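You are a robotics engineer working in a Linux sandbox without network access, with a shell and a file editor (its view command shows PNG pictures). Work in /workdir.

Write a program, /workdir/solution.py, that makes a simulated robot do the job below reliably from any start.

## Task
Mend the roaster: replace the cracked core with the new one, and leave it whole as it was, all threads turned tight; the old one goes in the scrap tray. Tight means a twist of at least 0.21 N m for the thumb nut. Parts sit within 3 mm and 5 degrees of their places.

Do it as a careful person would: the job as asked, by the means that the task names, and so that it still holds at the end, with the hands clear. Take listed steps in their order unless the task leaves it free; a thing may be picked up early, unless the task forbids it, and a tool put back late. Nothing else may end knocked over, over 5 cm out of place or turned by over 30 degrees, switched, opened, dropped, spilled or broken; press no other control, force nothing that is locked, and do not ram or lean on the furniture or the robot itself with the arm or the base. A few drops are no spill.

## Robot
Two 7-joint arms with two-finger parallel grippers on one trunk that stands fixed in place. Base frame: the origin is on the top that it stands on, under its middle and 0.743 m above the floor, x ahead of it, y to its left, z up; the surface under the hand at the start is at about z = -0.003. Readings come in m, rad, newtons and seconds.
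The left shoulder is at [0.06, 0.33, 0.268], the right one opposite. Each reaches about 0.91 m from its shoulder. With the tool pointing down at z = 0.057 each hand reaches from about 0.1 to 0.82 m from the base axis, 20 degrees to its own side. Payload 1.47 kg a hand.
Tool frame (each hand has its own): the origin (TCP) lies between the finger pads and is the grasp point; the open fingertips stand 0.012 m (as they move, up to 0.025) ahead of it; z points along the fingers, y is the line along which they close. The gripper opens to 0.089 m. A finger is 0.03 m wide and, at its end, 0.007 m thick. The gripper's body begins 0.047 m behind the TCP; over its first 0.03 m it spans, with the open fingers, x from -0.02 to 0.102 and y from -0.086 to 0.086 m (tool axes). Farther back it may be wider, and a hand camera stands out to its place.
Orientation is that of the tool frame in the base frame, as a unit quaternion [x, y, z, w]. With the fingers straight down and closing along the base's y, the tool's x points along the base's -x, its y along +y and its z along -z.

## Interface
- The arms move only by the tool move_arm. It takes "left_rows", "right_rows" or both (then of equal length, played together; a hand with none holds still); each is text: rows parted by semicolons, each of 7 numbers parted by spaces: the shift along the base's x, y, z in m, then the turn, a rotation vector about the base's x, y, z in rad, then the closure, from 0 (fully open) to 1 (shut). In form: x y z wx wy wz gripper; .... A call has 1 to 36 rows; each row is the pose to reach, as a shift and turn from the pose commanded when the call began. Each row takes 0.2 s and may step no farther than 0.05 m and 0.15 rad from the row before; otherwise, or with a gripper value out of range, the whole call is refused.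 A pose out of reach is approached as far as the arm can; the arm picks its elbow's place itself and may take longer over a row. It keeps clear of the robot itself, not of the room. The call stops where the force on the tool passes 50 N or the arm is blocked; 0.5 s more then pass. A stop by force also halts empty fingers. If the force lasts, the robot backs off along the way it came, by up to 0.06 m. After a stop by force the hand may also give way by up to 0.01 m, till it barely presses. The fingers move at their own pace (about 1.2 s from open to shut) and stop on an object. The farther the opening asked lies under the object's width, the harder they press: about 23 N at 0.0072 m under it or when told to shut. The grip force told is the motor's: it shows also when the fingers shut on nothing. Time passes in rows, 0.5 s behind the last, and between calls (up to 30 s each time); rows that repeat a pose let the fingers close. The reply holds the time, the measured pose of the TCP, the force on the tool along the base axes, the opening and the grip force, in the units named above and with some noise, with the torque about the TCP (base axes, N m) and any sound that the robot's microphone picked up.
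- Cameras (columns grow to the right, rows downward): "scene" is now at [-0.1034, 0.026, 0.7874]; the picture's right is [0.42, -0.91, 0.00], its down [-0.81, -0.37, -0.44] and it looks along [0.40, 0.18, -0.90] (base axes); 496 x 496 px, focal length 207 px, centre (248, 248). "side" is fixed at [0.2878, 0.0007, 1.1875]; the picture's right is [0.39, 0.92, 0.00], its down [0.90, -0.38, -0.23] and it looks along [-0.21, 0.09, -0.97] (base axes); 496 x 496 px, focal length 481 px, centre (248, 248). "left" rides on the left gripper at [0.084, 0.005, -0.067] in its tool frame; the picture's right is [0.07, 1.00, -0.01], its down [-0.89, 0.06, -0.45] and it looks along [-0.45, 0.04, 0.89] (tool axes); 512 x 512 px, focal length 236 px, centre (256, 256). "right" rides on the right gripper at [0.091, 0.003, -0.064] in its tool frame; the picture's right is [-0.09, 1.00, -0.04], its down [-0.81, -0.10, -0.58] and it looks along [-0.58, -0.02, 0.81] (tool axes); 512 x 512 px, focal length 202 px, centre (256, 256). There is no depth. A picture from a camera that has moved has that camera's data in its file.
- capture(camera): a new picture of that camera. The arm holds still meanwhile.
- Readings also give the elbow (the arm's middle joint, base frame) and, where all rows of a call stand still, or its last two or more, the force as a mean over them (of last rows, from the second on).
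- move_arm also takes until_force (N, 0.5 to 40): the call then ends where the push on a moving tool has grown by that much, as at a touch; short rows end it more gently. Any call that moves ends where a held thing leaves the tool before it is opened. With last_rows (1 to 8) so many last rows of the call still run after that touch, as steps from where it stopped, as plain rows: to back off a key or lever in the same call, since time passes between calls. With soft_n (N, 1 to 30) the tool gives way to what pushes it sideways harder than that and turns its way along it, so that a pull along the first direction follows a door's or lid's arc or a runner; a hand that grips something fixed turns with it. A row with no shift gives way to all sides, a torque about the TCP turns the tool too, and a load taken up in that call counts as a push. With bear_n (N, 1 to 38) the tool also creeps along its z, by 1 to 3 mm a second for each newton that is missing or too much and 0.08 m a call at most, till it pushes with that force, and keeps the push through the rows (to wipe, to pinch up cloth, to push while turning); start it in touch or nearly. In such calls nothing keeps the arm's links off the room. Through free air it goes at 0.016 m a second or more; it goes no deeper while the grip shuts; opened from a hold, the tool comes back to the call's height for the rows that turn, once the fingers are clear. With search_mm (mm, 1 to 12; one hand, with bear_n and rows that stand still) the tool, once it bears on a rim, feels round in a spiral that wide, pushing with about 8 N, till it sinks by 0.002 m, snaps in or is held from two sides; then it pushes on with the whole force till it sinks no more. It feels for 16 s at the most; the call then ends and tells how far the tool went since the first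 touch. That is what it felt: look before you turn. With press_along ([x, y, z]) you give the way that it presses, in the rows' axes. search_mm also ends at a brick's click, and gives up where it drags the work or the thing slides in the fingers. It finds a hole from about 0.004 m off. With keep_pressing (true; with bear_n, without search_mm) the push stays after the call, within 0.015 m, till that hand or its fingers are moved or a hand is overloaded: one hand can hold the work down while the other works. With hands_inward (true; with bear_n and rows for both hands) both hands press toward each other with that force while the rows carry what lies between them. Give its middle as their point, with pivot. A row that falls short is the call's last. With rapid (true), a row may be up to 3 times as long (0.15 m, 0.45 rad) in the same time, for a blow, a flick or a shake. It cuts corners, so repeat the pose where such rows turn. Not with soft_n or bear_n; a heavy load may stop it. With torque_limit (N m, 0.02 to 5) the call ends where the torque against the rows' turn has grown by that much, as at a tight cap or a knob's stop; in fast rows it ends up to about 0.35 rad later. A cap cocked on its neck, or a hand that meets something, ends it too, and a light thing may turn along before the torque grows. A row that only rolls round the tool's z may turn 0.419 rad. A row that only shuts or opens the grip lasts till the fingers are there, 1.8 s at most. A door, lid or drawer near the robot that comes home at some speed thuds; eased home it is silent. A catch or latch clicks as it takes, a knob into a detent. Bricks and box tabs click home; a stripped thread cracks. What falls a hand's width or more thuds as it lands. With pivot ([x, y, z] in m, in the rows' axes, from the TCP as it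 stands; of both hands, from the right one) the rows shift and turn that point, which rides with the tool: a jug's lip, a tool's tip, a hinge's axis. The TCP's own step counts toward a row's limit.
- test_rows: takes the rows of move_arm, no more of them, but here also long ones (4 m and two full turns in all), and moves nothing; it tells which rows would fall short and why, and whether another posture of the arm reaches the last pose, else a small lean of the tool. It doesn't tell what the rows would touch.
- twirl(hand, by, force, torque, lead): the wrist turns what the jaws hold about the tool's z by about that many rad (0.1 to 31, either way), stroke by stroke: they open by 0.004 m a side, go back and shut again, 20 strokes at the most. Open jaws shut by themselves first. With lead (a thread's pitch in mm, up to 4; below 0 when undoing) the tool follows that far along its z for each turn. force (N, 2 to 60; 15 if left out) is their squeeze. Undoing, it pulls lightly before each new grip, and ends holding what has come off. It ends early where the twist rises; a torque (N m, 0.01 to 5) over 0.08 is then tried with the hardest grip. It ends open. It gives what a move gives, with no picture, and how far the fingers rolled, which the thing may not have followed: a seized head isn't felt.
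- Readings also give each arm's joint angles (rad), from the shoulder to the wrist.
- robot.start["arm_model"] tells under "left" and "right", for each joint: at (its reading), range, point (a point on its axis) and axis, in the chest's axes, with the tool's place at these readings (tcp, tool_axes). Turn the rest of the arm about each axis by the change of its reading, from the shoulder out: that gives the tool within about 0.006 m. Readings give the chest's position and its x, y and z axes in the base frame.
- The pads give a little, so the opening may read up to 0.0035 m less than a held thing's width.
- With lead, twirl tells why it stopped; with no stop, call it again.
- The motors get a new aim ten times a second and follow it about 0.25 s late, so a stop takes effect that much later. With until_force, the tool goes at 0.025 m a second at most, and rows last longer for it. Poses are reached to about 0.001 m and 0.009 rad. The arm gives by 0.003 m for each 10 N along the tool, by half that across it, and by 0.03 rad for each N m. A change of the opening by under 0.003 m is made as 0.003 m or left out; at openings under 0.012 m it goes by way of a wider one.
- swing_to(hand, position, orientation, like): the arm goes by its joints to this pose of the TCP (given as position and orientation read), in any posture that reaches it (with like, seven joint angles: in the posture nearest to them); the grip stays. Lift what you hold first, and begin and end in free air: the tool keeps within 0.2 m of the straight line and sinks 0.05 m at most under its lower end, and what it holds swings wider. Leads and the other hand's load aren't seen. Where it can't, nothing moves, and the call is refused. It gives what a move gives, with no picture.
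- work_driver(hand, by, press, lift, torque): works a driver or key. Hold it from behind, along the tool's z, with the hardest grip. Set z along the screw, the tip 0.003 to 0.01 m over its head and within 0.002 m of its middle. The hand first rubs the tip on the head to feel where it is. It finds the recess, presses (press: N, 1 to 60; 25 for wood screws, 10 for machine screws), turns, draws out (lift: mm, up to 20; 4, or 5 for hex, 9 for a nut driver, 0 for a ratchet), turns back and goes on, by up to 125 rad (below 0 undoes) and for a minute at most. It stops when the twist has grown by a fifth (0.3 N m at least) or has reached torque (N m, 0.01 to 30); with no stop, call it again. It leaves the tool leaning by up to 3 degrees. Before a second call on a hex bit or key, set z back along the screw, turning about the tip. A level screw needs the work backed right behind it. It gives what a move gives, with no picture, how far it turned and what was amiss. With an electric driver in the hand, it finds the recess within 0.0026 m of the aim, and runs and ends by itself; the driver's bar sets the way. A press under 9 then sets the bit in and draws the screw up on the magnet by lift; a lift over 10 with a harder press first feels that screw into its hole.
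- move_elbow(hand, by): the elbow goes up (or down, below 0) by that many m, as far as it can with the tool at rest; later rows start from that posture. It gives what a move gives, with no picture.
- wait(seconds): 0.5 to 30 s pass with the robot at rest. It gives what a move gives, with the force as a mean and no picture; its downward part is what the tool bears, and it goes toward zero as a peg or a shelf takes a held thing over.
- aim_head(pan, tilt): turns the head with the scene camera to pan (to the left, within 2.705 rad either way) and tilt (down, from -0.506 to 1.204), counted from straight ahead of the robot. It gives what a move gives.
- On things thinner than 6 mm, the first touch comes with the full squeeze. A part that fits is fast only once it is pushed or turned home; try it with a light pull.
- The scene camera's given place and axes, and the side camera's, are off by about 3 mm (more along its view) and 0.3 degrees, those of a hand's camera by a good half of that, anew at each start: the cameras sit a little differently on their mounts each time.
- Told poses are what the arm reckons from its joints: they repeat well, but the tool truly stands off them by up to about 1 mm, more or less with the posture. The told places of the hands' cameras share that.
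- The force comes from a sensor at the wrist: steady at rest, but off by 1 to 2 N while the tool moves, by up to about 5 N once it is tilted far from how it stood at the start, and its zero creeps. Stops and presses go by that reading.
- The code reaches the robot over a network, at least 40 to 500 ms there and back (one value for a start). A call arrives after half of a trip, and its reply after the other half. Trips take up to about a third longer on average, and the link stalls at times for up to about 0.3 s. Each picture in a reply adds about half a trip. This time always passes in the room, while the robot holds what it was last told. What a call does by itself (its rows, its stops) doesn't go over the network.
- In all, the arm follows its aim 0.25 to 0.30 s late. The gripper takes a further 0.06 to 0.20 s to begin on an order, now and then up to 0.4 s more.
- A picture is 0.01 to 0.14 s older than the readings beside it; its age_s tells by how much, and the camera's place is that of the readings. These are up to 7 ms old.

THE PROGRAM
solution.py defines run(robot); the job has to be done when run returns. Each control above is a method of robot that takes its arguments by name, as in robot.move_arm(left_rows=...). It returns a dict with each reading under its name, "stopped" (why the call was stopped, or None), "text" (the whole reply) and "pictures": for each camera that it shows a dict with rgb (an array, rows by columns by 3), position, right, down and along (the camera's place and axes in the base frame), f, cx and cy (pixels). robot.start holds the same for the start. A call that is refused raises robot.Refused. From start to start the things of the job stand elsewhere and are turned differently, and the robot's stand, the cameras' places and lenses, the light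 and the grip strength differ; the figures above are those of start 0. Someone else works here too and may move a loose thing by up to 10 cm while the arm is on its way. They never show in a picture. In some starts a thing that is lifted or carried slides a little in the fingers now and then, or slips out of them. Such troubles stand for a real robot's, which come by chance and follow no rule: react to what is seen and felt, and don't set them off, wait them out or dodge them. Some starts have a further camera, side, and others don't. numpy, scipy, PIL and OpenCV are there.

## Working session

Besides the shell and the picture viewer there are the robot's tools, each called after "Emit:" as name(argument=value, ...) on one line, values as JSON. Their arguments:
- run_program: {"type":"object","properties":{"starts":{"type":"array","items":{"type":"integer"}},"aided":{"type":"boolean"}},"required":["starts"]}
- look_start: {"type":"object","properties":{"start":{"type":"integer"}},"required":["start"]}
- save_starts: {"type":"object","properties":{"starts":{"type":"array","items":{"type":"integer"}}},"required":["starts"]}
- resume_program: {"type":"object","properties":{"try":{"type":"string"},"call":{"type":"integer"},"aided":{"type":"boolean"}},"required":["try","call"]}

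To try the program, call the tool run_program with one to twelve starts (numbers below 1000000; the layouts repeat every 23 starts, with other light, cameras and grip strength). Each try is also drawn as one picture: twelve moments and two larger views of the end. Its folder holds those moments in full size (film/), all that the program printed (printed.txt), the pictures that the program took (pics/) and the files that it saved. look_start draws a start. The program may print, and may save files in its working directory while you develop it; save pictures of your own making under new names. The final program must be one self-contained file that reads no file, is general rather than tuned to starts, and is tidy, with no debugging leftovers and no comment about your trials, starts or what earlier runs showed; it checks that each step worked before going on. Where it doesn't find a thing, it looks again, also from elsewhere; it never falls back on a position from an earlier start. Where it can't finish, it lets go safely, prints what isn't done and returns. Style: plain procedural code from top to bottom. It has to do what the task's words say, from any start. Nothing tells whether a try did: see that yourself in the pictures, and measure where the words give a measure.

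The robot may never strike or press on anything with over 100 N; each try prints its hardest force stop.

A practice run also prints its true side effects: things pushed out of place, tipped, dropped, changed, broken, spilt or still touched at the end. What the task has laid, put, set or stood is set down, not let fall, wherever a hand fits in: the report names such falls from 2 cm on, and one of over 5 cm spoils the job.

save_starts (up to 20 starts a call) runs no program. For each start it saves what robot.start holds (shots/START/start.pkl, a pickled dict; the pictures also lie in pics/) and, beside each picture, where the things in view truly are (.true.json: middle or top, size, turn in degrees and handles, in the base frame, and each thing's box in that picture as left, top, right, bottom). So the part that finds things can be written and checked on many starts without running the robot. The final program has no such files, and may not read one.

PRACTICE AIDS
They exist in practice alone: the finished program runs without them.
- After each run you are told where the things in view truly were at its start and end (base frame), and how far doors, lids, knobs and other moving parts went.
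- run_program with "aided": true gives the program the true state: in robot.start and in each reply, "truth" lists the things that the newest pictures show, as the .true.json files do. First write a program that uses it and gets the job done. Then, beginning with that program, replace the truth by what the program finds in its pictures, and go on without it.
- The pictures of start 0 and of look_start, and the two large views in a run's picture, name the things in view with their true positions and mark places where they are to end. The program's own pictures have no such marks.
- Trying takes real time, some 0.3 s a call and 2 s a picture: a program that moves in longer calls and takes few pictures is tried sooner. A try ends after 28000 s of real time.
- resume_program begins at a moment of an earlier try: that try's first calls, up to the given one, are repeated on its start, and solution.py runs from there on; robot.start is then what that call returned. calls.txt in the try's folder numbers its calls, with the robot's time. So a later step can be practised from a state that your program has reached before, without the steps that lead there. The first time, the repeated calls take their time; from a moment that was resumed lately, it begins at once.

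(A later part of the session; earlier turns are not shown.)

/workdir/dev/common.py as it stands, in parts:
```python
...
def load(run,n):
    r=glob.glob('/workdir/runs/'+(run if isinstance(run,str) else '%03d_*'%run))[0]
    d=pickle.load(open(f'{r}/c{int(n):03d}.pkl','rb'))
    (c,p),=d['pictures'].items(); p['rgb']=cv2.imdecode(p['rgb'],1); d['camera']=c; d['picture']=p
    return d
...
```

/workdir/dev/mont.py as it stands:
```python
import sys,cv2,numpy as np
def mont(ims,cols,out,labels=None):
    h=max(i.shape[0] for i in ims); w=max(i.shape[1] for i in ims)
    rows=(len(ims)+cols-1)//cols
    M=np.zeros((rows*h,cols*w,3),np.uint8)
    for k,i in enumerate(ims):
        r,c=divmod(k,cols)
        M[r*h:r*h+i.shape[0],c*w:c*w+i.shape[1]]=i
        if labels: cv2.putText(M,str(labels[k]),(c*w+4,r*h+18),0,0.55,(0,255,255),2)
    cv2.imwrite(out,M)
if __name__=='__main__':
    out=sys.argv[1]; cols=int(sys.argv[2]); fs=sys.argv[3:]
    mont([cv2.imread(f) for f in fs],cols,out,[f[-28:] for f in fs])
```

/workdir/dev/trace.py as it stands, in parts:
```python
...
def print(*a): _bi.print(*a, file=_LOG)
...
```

View /workdir/pics/m.png

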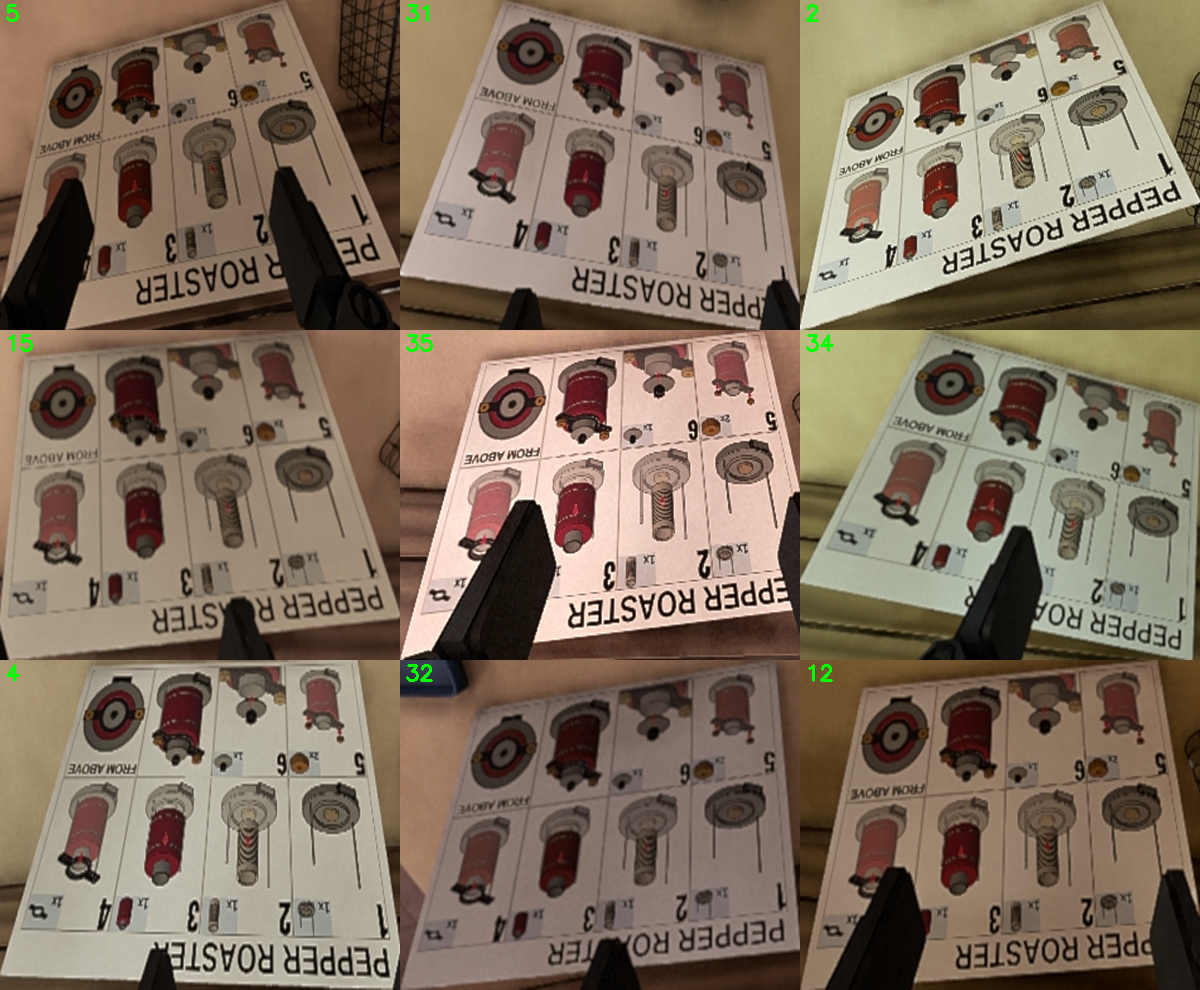

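```bash
cd /workdir && ls; ls /tmp | head -60 | tr '\n' ' '; ls runs/047_start88 | grep -v "^c[0-9]*.pkl" | head -30 | tr '\n' ' '; for r in 003 008 012 016 019 024 028 033; do d=$(ls -d runs/${r}_* | head -1); echo $d $(grep "== STEP" $d/log.txt | sed 's/.*== STEP//; s/after call.*//' | tr '\n' ';' | cut -c1-400); done
```

```text
__pycache__
dev
pics
runs
shots
solution.py
src
start0
a.png a.py b.png b.py bash_jobs.1000 bash_tool_2a6062cd-74d7-499f-8ee4-7df982049aa3 c.png clean.py dry_29.pkl dry_8.pkl e.py leaf.py line_io_timeout_responses seen.pkl src_019 src_028 src_030 src_036 src_042 t.py t1.py t2.py t3.py t4.py t5.py t6.py vox.pkl x0.py calls.txt film film.png log.txt pics printed.txt solution.py step00.pkl step01.pkl step02.pkl step03.pkl step04.pkl step05.pkl step06.pkl step07.pkl step08.pkl step09.pkl step10.pkl step11.pkl step12.pkl step13.pkl step14.pkl step15.pkl runs/003_start2
runs/008_start2
runs/012_start2

runs/019_start0 0 first nut aside ; 1 second nut aside ; 2 lid aside ; 3 yoke aside ; 4 jacket aside ; 5 cracked core tray ;
runs/024_start3 10 first nut seated ; 11 second nut seated ; 12 second nut tight ; 13 first nut tight ; 14 second nut tight ;
runs/028_start3 12 first nut snug ; 13 second nut tight ; 14 first nut tight ; 15 second nut tight ;
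runs/033_start13 0 first nut aside ; 1 second nut aside ;grep: runs/003_start2/log.txt: No such file or directory
grep: runs/008_start2/log.txt: No such file or directory
grep: runs/012_start2/log.txt: No such file or directory
ls: cannot access 'runs/016_*': No such file or directory
grep: /log.txt: No such file or directory
```

```bash
cd /workdir && cat src/35_parts.py; head -30 src/10_model.py
```

```text
# ------------------------------------------------------------ part models

# Each kind of part is described at the nominal size, from the middle of its foot:
#   solids  blocks that it fills
#   edges   points, with their directions, on the edges that show in a picture
#   walls   upright round walls (radius, foot, top), whose outline shows as well
#   cues    pairs of points, with the way in which the first one's tone differs
#   balls   balls round it, for when it is carried
#   grip    how far from its axis and above its foot the fingertips go
#   width, opening   how wide it is there, and how wide the fingers come
#   entry, play      how far above its seat it begins to fit closely, and how closely
#   berth   the room that it wants round its axis on the table
#   bore    the radius of the hole that one can see through
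BRIGHTER, REDDER, YELLOWER = (2.0, 0.0, 0.0), (0.0, 3.0, 0.0), (0.0, 0.0, -2.5)
ROD_X = 0.0728


def ring(radius, z, x=0.0, count=None):
    angles = np.linspace(0, 2 * np.pi, count or int(np.clip(radius * 2200, 14, 56)), endpoint=False)
    cos, sin, zero = np.cos(angles), np.sin(angles), np.zeros_like(angles)
    return np.c_[x + radius * cos, radius * sin, zero + z, -sin, cos, zero]


def line(first, second, count):
    return np.c_[np.linspace(first, second, count), np.tile(np.subtract(second, first), (count, 1))]


def cue(first, second, tone):
    return np.c_[ring(*first, count=10)[:, :3], ring(*second, count=10)[:, :3], np.tile(tone, (10, 1))]


FINGER_EDGES = np.vstack([line([-0.011, 0.04435, 0.01036], [0.011, 0.04435, 0.01036], 10),
                          line([-0.01437, 0.04435, -0.018], [-0.01437, 0.04435, 0.006], 10),
                          line([0.016, 0.0468, 0.0092], [0.016, 0.0499, 0.0092], 8),
                          line([0.016, 0.05113, -0.005], [0.016, 0.05113, 0.006], 8)])
KINDS = {
    "base": dict(
        solids=[block([0, 0], 0.03, 0.0815, foot=0)],
        edges=[ring(0.0816, 0.03), ring(0.0515, 0.033), ring(0.021, 0.04)], walls=[],
        cues=[cue((0.098, 0.0), (0.072, 0.03), YELLOWER)]),
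    "rod": dict(
        solids=[block([0, 0], 0.18, 0.003, foot=0)],
        edges=[ring(0.00205, 0.181, count=24)], walls=[(0.0027, 0.05, 0.175)], cues=[]),
    "core": dict(
        solids=[block([0, 0], 0.123, 0.029, foot=0)],
        edges=[ring(0.0291, 0.123), ring(0.0228, 0.1226), ring(0.0292, 0.001)],
        walls=[(0.0294, 0.005, 0.118)],
        cues=[cue((0.026, 0.123), (0.016, 0.123), BRIGHTER)],
        balls=[[0, 0, z, 0.035] for z in (0.02, 0.06, 0.1)],
        grip=(0.0, 0.094), width=0.058, opening=FULL_GAP, entry=0.01, play=0.0014, berth=0.1),
    "jacket": dict(
        solids=[block([0, 0], 0.129, 0.0578, foot=0), block([0, 0], 0.161, 0.0283, foot=0)],
        edges=[ring(0.0284, 0.161), ring(0.0238, 0.1605), ring(0.058, 0.1285), ring(0.0594, 0.001)],
        walls=[(0.059, 0.005, 0.122)],
        cues=[cue((0.051, 0.13), (0.026, 0.161), REDDER)],
        balls=[[*point[:3], 0.028] for point in ring(0.04, 0.02, count=6)] + [[0, 0, 0.09, 0.068]],
        grip=(0.0, 0.135), width=0.0566, opening=FULL_GAP, entry=0.012, play=0.002, berth=0.13),
    "yoke": dict(
        solids=[block([0, 0], 0.0108, 0, 0.175, 0.0254, foot=0), block([0, 0], 0.0108, 0.0432, foot=0)],
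        edges=[ring(0.0432, 0.0108)[np.r_[4:25, 32:53]], ring(0.032, 0.0108, count=24)]
        + [line([way * 0.046, y, 0.0108], [way * 0.084, y, 0.0108], 10)
           for way in (1, -1) for y in (0.0127, -0.0127)]
        + [line([x, -0.01, 0.0108], [x, 0.01, 0.0108], 8) for x in (0.0875, -0.0875)],
        walls=[],
        cues=[cue((0.053, 0.0108), (0.0375, 0.0108), BRIGHTER)],
        balls=[[0, 0, 0.005, 0.044], [0.07, 0, 0.005, 0.022], [-0.07, 0, 0.005, 0.022]],
        grip=(0.061, 0.0015), width=0.0254, opening=0.044, entry=0.0212, play=0.0016, berth=0.11,
        bore=0.032),
    "nut": dict(
        solids=[block([0, 0], 0.0158, 0.0076, foot=0), block([0, 0], 0.0158, 0.0125, foot=0.0047)],
        edges=[ring(0.0125, 0.0158, count=36), ring(0.003, 0.0158, count=20)], walls=[],
        cues=[cue((0.008, 0.0158), (0.0, 0.0158), BRIGHTER), cue((0.008, 0.0158), (0.022, 0.0158), YELLOWER)],
        balls=[[0, 0, 0.008, 0.015]],
        grip=(0.0, 0.003), width=0.026, opening=0.038, entry=0.0104, play=0.001, berth=0.05),
    "lid": dict(
        solids=[block([0, 0], 0.01, 0.0309, foot=0), block([0, 0], 0.036, 0.0095, foot=0),
                block([0, 0], 0.0325, 0.011, foot=0)],
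        edges=[ring(0.0309, 0.01), ring(0.0109, 0.0325), ring(0.008, 0.036)], walls=[],
        cues=[cue((0.023, 0.012), (0.004, 0.036), BRIGHTER)],
        balls=[[0, 0, 0.015, 0.032]],
        grip=(0.0, 0.0222), width=0.022, opening=0.044, entry=0.0073, play=0.0012, berth=0.06),
}
# A round part that has fallen over shows other edges and walls, and it has:
#   rests   the ways it can lie: its tilt, and the height of the middle of its foot
#   rescue  where it is taken: how far from its foot, how wide it is there, and how deep
FALLEN = {
    "core": dict(
        edges=[ring(radius, z) for radius in (0.0291, 0.0228) for z in (0.0, 0.123)],
        walls=[(0.0294, 0.003, 0.058), (0.0294, 0.065, 0.12)],
        rests=[(np.pi / 2, 0.0294)], rescue=(0.098, 0.058, 0.012)),
    "jacket": dict(
        edges=KINDS["jacket"]["edges"],
        walls=[(0.059, 0.005, 0.06), (0.059, 0.067, 0.122), (0.0284, 0.135, 0.158)],
        rests=[(np.pi / 2, 0.059)], rescue=(0.149, 0.0566, 0.008)),
    "nut": dict(
        edges=[ring(0.0125, 0.0158), ring(0.0125, 0.0047), ring(0.0076, 0.0047), ring(0.0076, 0.0, count=24),
               ring(0.0036, 0.0), ring(0.003, 0.0158)],
        walls=[(0.0127, 0.006, 0.015)],
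        rests=[(0.73, 0.0051), (np.pi / 2, 0.0128), (np.pi, 0.0158)], rescue=(0.015, 0.026, 0.005)),
    "lid": dict(
        edges=[ring(0.0309, 0.0), ring(0.0309, 0.01)], walls=[],
        rests=[(2.27, 0.03), (np.pi, 0.036)], rescue=(0.005, 0.0618, 0.01)),
}
# The parts from the bottom up, each with its kind, its seat on the base and the part that locates it.
PARTS = {"base": ("base", [0, 0, 0], "base"),
         "first rod": ("rod", [ROD_X, 0, 0], "base"),
         "second rod": ("rod", [-ROD_X, 0, 0], "base"),
         "cracked core": ("core", [0, 0, 0.03], "base"),
         "new core": ("core", [0, 0, 0.03], "base"),
         "jacket": ("jacket", [0, 0, 0.03], "base"),
         "yoke": ("yoke", [0, 0, 0.1598], "base"),
         "first nut": ("nut", [ROD_X, 0, 0.1706], "first rod"),
         "second nut": ("nut", [-ROD_X, 0, 0.1706], "second rod"),
         "lid": ("lid", [0, 0, 0.1837], "jacket")}


def kind_of(name):
    return KINDS[PARTS[name][0]]


def fallen_kind_of(name):
    return {"rests": [(0.0, 0.005)], **kind_of(name), **FALLEN.get(PARTS[name][0], {})}


def parts_that_are(where):
    return [name for name in PARTS if name in THINGS and THINGS[name]["where"] == where]


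def seated_but(name):
    return [other for other in parts_that_are("seated") if other != name]


def pose_of(name, view=None):
    """Where a part's foot is, and its axes: now, or when a picture was taken."""
    thing = THINGS[name]
    if thing["where"] not in ARMS:
        return thing["place"], thing["axes"]
    arm = (ARMS if view is None else view["arms"])[thing["where"]]
    return arm["position"] + arm["tool"] @ thing["place"], arm["tool"] @ thing["axes"]


def on_part(name, points):
    """Points of a part's model in the base frame."""
    place, axes = pose_of(name)
    return place + STATE["scale"] * np.asarray(points) @ axes.T


def middle_of(name):
    return on_part(name, UP * kind_of(name)["solids"][0][-1] / 2)


def tilt_of(name):
    return np.arccos(np.clip(pose_of(name)[1][2, 2], -1, 1))


def hull_of(name, margin=0.0):
    """Points all round a part's model."""
    return np.vstack([ring(half_width + radius + margin, height, end, 12)[:, :3]
                      for *_, half_length, half_width, radius, foot, top in kind_of(name)["solids"]
                      for height in (foot, top) for end in (half_length, -half_length)])


def bottom_of(name):
    return on_part(name, hull_of(name))[:, 2].min()


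def seat_of(name):
    support = PARTS[name][2]
    return on_part(support, np.subtract(PARTS[name][1], PARTS[support][1]))


def height_of(name):
    """How far a part is above its seat."""
    return pose_of(name)[0][2] - seat_of(name)[2]


def set_pose(name, place, axes, where=None):
    """Note a part's pose, and where it is: seated, loose, or in one of the hands."""
    where, scale = where or THINGS[name]["where"], STATE["scale"]
    if axes[2, 2] > 0.995:
        yaw = bearing(axes[:, 0])
        blocks = [block(place, place[2] + top, radius, 2 * half_length, 2 * half_width, yaw)
                  for *_, half_length, half_width, radius, _, top
                  in scale * np.array(kind_of(name)["solids"])]
    else:
        hull = place + scale * hull_of(name) @ axes.T
        middle, size, turn = cv2.minAreaRect(hull[:, :2].astype(np.float32))
        blocks = [block(middle, hull[:, 2].max(), 0.0, *size, np.radians(turn))]
    if where in ARMS:
        tool = ARMS[where]["tool"]
        place, axes = (place - ARMS[where]["position"]) @ tool, tool.T @ axes
    THINGS[name] = {"where": where, "place": place, "axes": axes, "blocks": blocks}


def lose(name):
    """Note that a part is no longer where it was."""
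    STATE["last seen"][name] = pose_of(name)[0]
    del THINGS[name]
"""Mend the roaster: strip it, scrap the cracked core, fit the new one, rebuild it."""

from itertools import product, takewhile

import cv2
import numpy as np
from scipy import ndimage
from scipy.sparse.csgraph import dijkstra
from scipy.spatial.distance import cdist
from scipy.spatial.transform import Rotation

STATE = {}   # the robot, the table and the roaster's measures
ARMS = {}    # for each hand: its aim, readings, camera and load
THINGS = {}  # for each part of the roaster: where it is
SHAPES = {}  # for each other thing in the room: the blocks that stand for it


# ---------------------------------------------------------------- geometry

UP = np.array([0.0, 0.0, 1.0])


def about(vector):
    """The rotation matrix of a rotation vector."""
    return Rotation.from_rotvec(vector).as_matrix()


def turn_between(first, second):
    """The rotation vector that takes the first axes to the second."""
    return Rotation.from_matrix(second @ np.swapaxes(first, -1, -2)).as_rotvec()
```

```bash
cd /workdir && cat dev/nipstat.py; cat dev/trace.py | head -120; sed -n 1,80p dev/common.py
```

```text
import re,sys,glob,numpy as np
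for f in sum((sorted(glob.glob(f'/workdir/runs/{int(r):03d}_*/log.txt')) for r in sys.argv[1:]),[]):
    rows=[];step=0;idle=None;last=None;lean=0;base=[];ends=[]
    for l in open(f):
        if l.startswith('== STEP'): step=int(l.split()[2])
        m=re.search(r'lean ([\d.]+)',l)
        if m: lean=float(m[1])
        m=re.search(r'true \[(\S+), (\S+)\] (\S+)',l)
        if m: base.append([float(x) for x in m.groups()])
        m=re.search(r' y(\S+) F\[(\S+)\] Mz(\S+) g([\d.]+)/(\d+)',l)
        if m:
            last=(float(m[1]),np.array(eval(m[2])),float(m[3]),int(m[5]))
            if last[3]==0: idle=last
            elif 'torqu' in l: ends.append(np.hypot(*(last[1]-idle[1])[:2]))
        if l.startswith('   twist') and step>=13:
            d=last[1]-idle[1]; c,s=np.cos(last[0]),np.sin(last[0]); rows.append((step,float(l.split()[1]),d[0]*c+d[1]*s,-d[0]*s+d[1]*c,d[2],last[3],lean))
    R=np.array(rows); b=np.array(base); o=f.split('/')[-2]
    if len(R):
        o+=f' moved {1000*np.hypot(*(b[-1]-b[0])[:2]):.0f}/{b[-1,2]-b[0,2]:.0f} endF {np.mean(ends):.1f} |'
        for k in (13,14,15):
            r=R[R[:,0]==k]
            if len(r): top=r[np.argsort(-r[:,1])[:3]]; o+=f' L{r[0,6]:.1f} N{np.median(r[:,5]):.0f} {top[:,1].mean():.2f} F{top[:,2].mean():.0f},{top[:,3].mean():.0f},{top[:,4].mean():.0f} |'
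        print(o)


# ---- development tracing
import pickle as _pk, time as _tm, builtins as _bi, traceback as _tb
_LOG = open('log.txt', 'w', buffering=1)
def print(*a): _bi.print(*a, file=_LOG)
_N = [0, _tm.process_time(), 0]
def _fmt(v, p=4): return np.array2string(np.array(v), precision=p, suppress_small=True, max_line_width=300, separator=',').replace(' ', '')
_plain_call = call
def _state(): return dict(STATE={k: v for k, v in STATE.items() if k not in ('robot', 'mapped')}, ARMS=ARMS, THINGS=THINGS, SHAPES=SHAPES)
def call(control, **a):
    cpu = _tm.process_time() - _N[1]
    try: r = _plain_call(control, **a)
    except Setback as e:
        print('#  REFUSED', e); raise
    finally: _N[1] = _tm.process_time()
    _N[0] += 1; _N[2] = r.get('t') or _N[2]
    h = a.get('hand') or a.get('camera') or ('left' if 'left_rows' in a else 'right')
    ex = {k: v for k, v in r.items() if not k.startswith(('left_', 'right_', 'chest', 'head ', 'left joints', 'right joints', 'stopped', 'stops so', 'hardest')) and k not in ('text', 'pictures', 'truth', 't', 'taken')}
    op = {k: v for k, v in a.items() if k not in ('hand', 'camera', 'left_rows', 'right_rows', 'position', 'orientation', 'like')}
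    s = f"#{_N[0]} {_N[2]} {control[:5]} {h[0]}" + (f" cpu{cpu:.1f}" if cpu > 2 else '')
    if h in ARMS and control != 'capture':
        A = ARMS[h]
        s += f" {_fmt(A['position'])} y{bearing(A['tool'][:,0]):.2f} F{_fmt(A['force'],1)} Mz{A['moment'][2]} g{A['gap']}/{A['squeeze']:.0f}"
        if 'like' in a: s += f" q{_fmt(A['joints'],2)} dq{np.abs(A['joints']-a['like']).max():.2f}"
    if 'truth' in r: STATE['truth'] = r['truth']
    if h in ARMS and control != 'capture':
        if _YAW[0]: s += ' NUT' + str([(t['yaw'], t['foot_top_z'][0]) for t in STATE.get('truth', []) if t['name'] == 'thumb nut' and 'centre' in t and apart(t['centre'], A['position']) < 0.04])
        for n in parts_that_are(h): s += ' ' + _err(n).replace(' tilt ', 't')
    st = r['stopped'] or ''
    print(s, ' '.join(f'{k[:5]}={v}' for k, v in op.items()), 'TOUCH' if 'as much as' in st else 'TORQUE' if 'torque grew' in st else st, ex or '')
    if r.get('pictures'):
        d = {k: v for k, v in r.items() if k != 'text'}
        d['pictures'] = {c: {k: (cv2.imencode('.png', v)[1] if k == 'rgb' else v) for k, v in p.items()} for c, p in r['pictures'].items()}
        d.update(ARMS=ARMS, THINGS=THINGS, SHAPES=SHAPES, scale=STATE['scale'], table=STATE['table'])
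        _pk.dump(d, open('c%03d.pkl' % _N[0], 'wb'))
        if 'truth' in r: STATE['truth'] = r['truth']
    return r
_TN = {'base': 'roaster base', 'jacket': 'roaster jacket', 'yoke': 'clamp yoke', 'lid': 'roaster lid', 'first nut': 'thumb nut', 'second nut': 'thumb nut'}
def _err(name):
    ts = [t for t in STATE.get('truth', []) if t['name'] == _TN.get(name, name) and 'centre' in t]
    if not ts or name not in THINGS: return ''
    p = pose_of(name)[0]; t = min(ts, key=lambda t: apart(t['centre'], p))
    if name == 'base': return f"true {t['centre'][:2]} {t['yaw']} z{(p[2]-t['foot_top_z'][0])*1000:.1f}"
    return f"err{_fmt((p - at_height(t['centre'], t['foot_top_z'][0])) * 1000, 1)} tilt {t['tilt']}/{np.degrees(np.arccos(min(1,pose_of(name)[1][2,2]))):.1f}"
_plain_fit, _plain_find, _deep = fit, find, [0]
def fit(names, views, *a, **k):
    p = pose_of(names[0])[0]; sh = _plain_fit(names, views, *a, **k)
    if not _deep[0]: print(f"   fit {names[0]}{'+' * (len(names) > 1)} {THINGS[names[0]]['where']} {sh:.2f} d{_fmt((pose_of(names[0])[0] - p) * 1000, 1)}", _err(names[0]))
    return sh
def find(names, views, *a, **k):
    _deep[0] += 1
    try: r = _plain_find(names, views, *a, **k)
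    finally: _deep[0] -= 1
    print(f"   find {names[0]} {r}", _fmt(pose_of(names[0])[0]) if r else '', _err(names[0]))
    return r
_plain_ff = find_fallen
def find_fallen(name, *a, **k):
    _deep[0] += 1
    try: r = _plain_ff(name, *a, **k)
    finally: _deep[0] -= 1
    print(f"   fallen {name} {r}", _fmt(pose_of(name)[0]) if r else '', _err(name))
    return r
_plain_lose = lose
def lose(name):
    print('== LOST', name, _fmt(pose_of(name)[0], 3), [(t['centre'], t['tilt']) for t in STATE.get('truth', []) if t['name'] == _TN.get(name, name) and 'centre' in t]); _plain_lose(name)
_plain_twist, _YAW = twist_on, [0]
def twist_on(name, hand):
    t = _plain_twist(name, hand); print(f'   twist {t:.2f}'); return t
_plain_travel = travel
def travel(plan):
    print('  plan', plan['hand'], plan.get('where'), f"room {plan['room']:.3f}", *(['lean %.2f stroke %.1f' % (np.arccos(min(1, -plan['hold'][1][2, 2])), plan['stroke']), _fmt(plan['spot'], 3)] if 'hold' in plan else []))
    return _plain_travel(plan)
_plain_step = do_step
def do_step(k):
    name, goal = STEPS[k]; _pk.dump(_state(), open('step%02d.pkl' % k, 'wb'))
    print(f"== STEP {k} {name} {goal} after call {_N[0]} t {_N[2]} scale {STATE['scale']:.4f} table {STATE['table']:.4f}")
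    if k >= _STOP: raise SystemExit
    return _plain_step(k)
_plain_run = run
def run(robot):
    try:
        if _RESUME:
            d = _pk.load(open(_RESUME[0] + '/step%02d.pkl' % _RESUME[1], 'rb')); _N[0] = _RESUME[2]
            for k in d: globals()[k].update(d[k])
            STATE['robot'] = robot
            STATE.setdefault('tight', set()); [a.setdefault('dead ends', []) for a in ARMS.values()]
            print('Not done', work(_RESUME[1]))
            for hand in ARMS: persist(stand_back, hand)
        else: _plain_run(robot)
        print('== END t', _N[2])
    except SystemExit: pass
    except Exception: print('== CRASH', _tb.format_exc())
_plain_insert, _plain_sits, _plain_shift = insert, sits_right, shift_model
def insert(name, plan):
    r = _plain_insert(name, plan); print(f"   inserted {name} {r} h{1000*height_of(name):.1f} entry {1000*STATE['scale']*kind_of(name)['entry']:.1f}"); return r
def sits_right(name, *a):
    r = _plain_sits(name, *a); print(f"   sits {name} {r}", _fmt((pose_of(name)[0] - seat_of(name)) * 1000, 1) if name in THINGS else ''); return r
def shift_model(names, shift):
    if np.abs(shift[:2]).max() > 0: print('   shift', _fmt(shift * 1000, 1))
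    _plain_shift(names, shift)
import sys,glob,pickle,json,time
sys.path.insert(0,'/workdir/dev')
from mont import mont
for f in sorted(glob.glob('/workdir/src/*.py')): exec(compile(open(f).read(),f,'exec'))
np.set_printoptions(precision=4,suppress=True,linewidth=200)
def fake(d):
    STATE.update(table=-0.005,dice=np.random.default_rng(0))
    for h in SIDE:
        ARMS[h]=dict(shoulder=np.array([.06,.33*SIDE[h],.268]),joints=np.array(d[h+'_joint angles']),gap=d[h+'_finger_gap'],load=np.zeros((0,4)),eye=np.array([.087,0,-.066]),range=np.array([[-3.054, -2.024, -3.054, -0.052, -3.054, -1.658, -3.054],[3.054, 2.059, 3.054, 3.159, 3.054, 3.106, 3.054]]))
def poly(im,view,P,col=(0,255,0),k=1,closed=True,th=1):
    uv=project(view,np.array(P)); 
    cv2.polylines(im,[np.round(((uv+.5)*k-.5)*16).astype(np.int32)],closed,col,th,cv2.LINE_AA,4)
def load(run,n):
    r=glob.glob('/workdir/runs/'+(run if isinstance(run,str) else '%03d_*'%run))[0]
    d=pickle.load(open(f'{r}/c{int(n):03d}.pkl','rb'))
    (c,p),=d['pictures'].items(); p['rgb']=cv2.imdecode(p['rgb'],1); d['camera']=c; d['picture']=p
    return d
def truth(n):
    T={}
    for m in (n%23,n%23+23):
      for f in sorted(glob.glob(f'/workdir/shots/{m}/pics/*.true.json')):
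        for t in json.load(open(f))['things']:
            if 'centre' in t or t['name'] not in T: T[t['name']]=t
    z0=T['roaster base']['foot_top_z'][0]; T['z0']=z0; T['s']=(T['roaster lid']['foot_top_z'][1]-z0)/.22; T['c']=at_height(T['roaster jacket']['centre'],z0); T['yaw']=np.radians(T['roaster base']['yaw'])
    return T
def shot(n): return pickle.load(open(f'/workdir/shots/{n}/start.pkl','rb'))
def boot(n):
    class R: start=shot(n)
    begin(R); return R.start
def oldview(run,n):
    """view from an early run (no saved arm state)"""
    r=glob.glob('/workdir/runs/'+(run if isinstance(run,str) else '%03d_*'%run))[0]
    st=int(r.split('start')[-1]); d=load(run,n); h=d['camera']; p=d['picture']; S=shot(st); p0=S['pictures'][h]
    A=lambda p:np.array([p[k] for k in('right','down','along')]).T
    t0=Rotation.from_quat(S[h+'_orientation']).as_matrix(); tool=Rotation.from_matrix(A(p)@A(p0).T@t0).as_matrix(); eye=(p0['position']-np.array(S[h+'_position']))@t0
    gap=.0887; q=np.array(S[h+'_joint angles'])
    import re
    for l in open((glob.glob(r+'/log.txt')+[r+'/printed.txt'])[0]):
        m=re.match(r'#(\d+) \S+ \S+ '+h+r'.* g([\d.]+)/',l)
        if m and int(m[1])<n:
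            gap=float(m[2]); mq=re.search(r' q\[(.*?)\]',l)
            if mq: q=np.array(eval('['+mq[1]+']'))
    ARMS[h].update(tool=tool,position=p['position']-tool@eye,gap=gap); ARMS[h]['joints']=solve_joints(h,q,ARMS[h]['position'],tool,30)[0][0]
    v=as_view(h,p); v['truth']=d['truth']; return v
def whole(T,names=None):
    STATE['scale']=T['s']; STATE['table']=T['z0']; ax=about(UP*T['yaw'])
    for n in names or list(PARTS)[:-1]: set_pose(n,T['c']+T['s']*ax@PARTS[n][1],ax,'seated')
def draw(v,names=None,k=2,crop=None,col=(0,255,0),im=None):
    if im is None:
        im=np.clip(v['smooth'],0,255).astype(np.uint8)[...,::-1].copy()
        m=np.isnan(v['tones'][...,0]).astype(np.uint8); im[(m-cv2.erode(m,np.ones((3,3))))>0]=(255,0,255)
        im=cv2.resize(im,None,fx=k,fy=k,interpolation=cv2.INTER_CUBIC)
    P=[project(v,outline(n,v)[:,:3]) for n in (list(THINGS) if names is None else names)]
    P=(np.vstack(P)+.5)*k-.5 if P else np.zeros((0,2))
    for p in P: cv2.circle(im,tuple(np.round(p*16).astype(int).tolist()),20,col,-1,cv2.LINE_AA,4)
    if crop and len(P):
        c=np.clip((P.min(0)+P.max(0))/2,crop/2,im.shape[0]-crop/2).astype(int); im=im[c[1]-crop//2:c[1]+crop//2,c[0]-crop//2:c[0]+crop//2]
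    return im
TN={'base':'roaster base','cracked core':'cracked core','new core':'new core','jacket':'roaster jacket','yoke':'clamp yoke','lid':'roaster lid'}
def from_truth(tr,T):
    THINGS.clear(); nuts=['first nut','second nut']
    for t in tr:
        n=[k for k in TN if TN[k]==t['name']] or ([nuts.pop(0)] if t['name']=='thumb nut' else [])
        if n and 'centre' in t:
            p=at_height(t['centre'],t['foot_top_z'][0]) if n[0]!='base' else T['c']
            set_pose(n[0],p,about(UP*np.radians(t['yaw'])),'seated')
def residuals(name,v):
    K=kind_of(name); out=[]; E,W=K['edges'],K['walls']
    for e,w in [([e],[]) for e in E]+[([np.zeros((0,6))],[w]) for w in W]:
        K['edges'],K['walls']=e,w
        try: R=outline(name,v)
        except Exception: R=[]
        K['edges'],K['walls']=E,W
        if len(R)<3: out.append((np.nan,np.nan)); continue
        u=project(v,R[:,:3]); n=project(v,R[:,:3]+1e-3*R[:,3:])-u; n=n[:,::-1]*[1,-1]/np.linalg.norm(n,axis=1,keepdims=True)
        n*=np.sign(((u-u.mean(0))*n).sum(1))[:,None] if w else -1
        o,f=nearest_edges(v,u,n,3); mm=((R[:,:3]-v['position'])@v['axes'][:,2])/v['f']*1000
        out.append((np.median((o*mm)[f]) if f.any() else np.nan,f.mean()))
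    return np.array(out)
def revive(run,start,n,step=None):
```

```bash
cd /workdir && cat > dev/endstat.py <<'EOF'
"""offsets (mm) and tilts of the parts against their start places on the base, from the truth of aided runs"""
import sys,glob,pickle,re,json,numpy as np
def things(files):
    T={}
    for f in files:
        tr=pickle.load(open(f,'rb')).get('truth',[]); now={}
        for t in tr:
            if 'centre' in t: now.setdefault(t['name'],[]).append(t)
        for k,v in now.items():
            if len(v)>=len(T.get(k,[])): T[k]=v
    return T
def local(T,t):
    b=T['roaster base'][0]; a=np.radians(b['yaw']); d=np.subtract(t['centre'],b['centre'])
    return np.array([d[0]*np.cos(a)+d[1]*np.sin(a),-d[0]*np.sin(a)+d[1]*np.cos(a),d[2]])*1000
for d in sum((sorted(glob.glob(f'/workdir/runs/{int(r):03d}_*')) for r in sys.argv[1:]),[]):
    if 'Done:' not in open(d+'/log.txt').read(): continue
    fs=sorted(glob.glob(d+'/c*.pkl'),key=lambda f:int(re.findall(r'c(\d+)\.pkl',f)[0]))
    A,B=things(fs[:3]),things(fs[-4:]); o=d.split('/')[-1]
    for n,ref in (('new core','roaster jacket'),('roaster jacket',)*2,('clamp yoke',)*2,('roaster lid',)*2):
        if n in B:
            e=local(B,B[n][0])-local(A,A[ref][0]); o+=f" | {n.split()[1]} {np.hypot(*e[:2]):.1f} z{e[2]*(n==ref):.1f} t{B[n][0]['tilt']}"
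    print(o)
EOF
python3 dev/endstat.py 33 35 36 43 46 47; python3 -c "
import pickle;print(pickle.load(open('/workdir/runs/047_start83/c568.pkl','rb'))['truth'][:3])" 2>&1 | cut -c1-900; ls runs/047_start83 | grep '^c5[67]'
```

```text
033_start21 | core 1.4 z-0.0 t0 | jacket 1.0 z0.0 t0 | yoke 1.0 z0.0 t0 | lid 2.0 z0.0 t0
033_start7 | core 1.4 z-0.0 t0 | jacket 0.0 z0.0 t0 | yoke 1.0 z1.0 t0 | lid 1.0 z0.0 t0
035_start13 | core 0.9 z-0.0 t0 | jacket 0.9 z0.0 t0 | yoke 0.9 z0.0 t0 | lid 1.4 z0.0 t0
035_start2 | core 0.0 z-0.0 t0 | jacket 0.0 z0.0 t0 | yoke 0.0 z0.0 t0 | lid 2.2 z0.0 t0
035_start5 | core 1.4 z-0.0 t0 | jacket 1.0 z0.0 t0 | yoke 1.4 z-1.0 t0 | lid 1.4 z0.0 t0
036_start0 | core 0.1 z-0.0 t0 | jacket 1.1 z0.0 t0 | yoke 1.1 z0.0 t0 | lid 0.1 z0.0 t0
036_start4 | core 0.0 z-0.0 t0 | jacket 1.4 z0.0 t0 | yoke 1.0 z0.0 t0 | lid 0.0 z0.0 t0
036_start9 | core 1.0 z-0.0 t0 | jacket 1.4 z0.0 t0 | yoke 1.0 z0.0 t0 | lid 1.4 z0.0 t0
043_start26 | core 1.4 z-0.0 t0 | jacket 2.2 z0.0 t0 | yoke 2.0 z0.0 t0 | lid 3.0 z0.0 t0
043_start38 | core 1.0 z-0.0 t0 | jacket 1.0 z0.0 t0 | yoke 0.0 z0.0 t0 | lid 1.0 z0.0 t0
043_start39 | core 1.0 z-0.0 t0 | jacket 0.0 z0.0 t0 | yoke 1.0 z0.0 t0 | lid 1.4 z0.0 t0
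043_start41 | core 1.4 z-0.0 t0 | jacket 1.0 z0.0 t0 | yoke 0.0 z0.0 t0 | lid 1.4 z0.0 t0
043_start45 | core 1.0 z-0.0 t0 | jacket 1.0 z0.0 t0 | yoke 1.0 z0.0 t0 | lid 1.0 z0.0 t0
046_start56 | core 1.0 z-0.0 t0 | jacket 1.0 z0.0 t0 | yoke 1.4 z0.0 t0 | lid 0.0 z0.0 t0
047_start70 | core 0.7 z-0.0 t0 | jacket 0.7 z0.0 t0 | yoke 1.2 z0.0 t0 | lid 1.7 z0.0 t0
047_start75 | core 0.1 z-0.0 t0 | jacket 0.1 z0.0 t0 | yoke 1.1 z0.0 t0 | lid 0.9 z0.0 t0
047_start77 | core 0.0 z-0.0 t0 | jacket 1.4 z0.0 t0 | yoke 0.0 z0.0 t0 | lid 1.4 z0.0 t0
047_start80 | core 0.0 z-0.0 t0 | jacket 0.0 z0.0 t0 | yoke 1.0 z0.0 t0 | lid 2.0 z0.0 t0
047_start81 | core 0.1 z-0.0 t0 | jacket 0.1 z0.0 t0 | yoke 1.0 z0.0 t0 | lid 0.9 z0.0 t0
047_start83 | core 1.0 z-0.0 t0 | jacket 2.8 z0.0 t0 | yoke 1.4 z0.0 t0 | lid 3.2 z0.0 t0
047_start88 | core 0.0 z-0.0 t0 | jacket 0.0 z0.0 t0 | yoke 1.0 z0.0 t0 | lid 1.4 z0.0 t0
Traceback (most recent call last):
  File "<string>", line 2, in <module>
    import pickle;print(pickle.load(open('/workdir/runs/047_start83/c568.pkl','rb'))['truth'][:3])
                                    ~~~~^^^^^^^^^^^^^^^^^^^^^^^^^^^^^^^^^^^^^^^^^^^
FileNotFoundError: [Errno 2] No such file or directory: '/workdir/runs/047_start83/c568.pkl'
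c560.pkl
c562.pkl
c564.pkl
c569.pkl
c571.pkl
```

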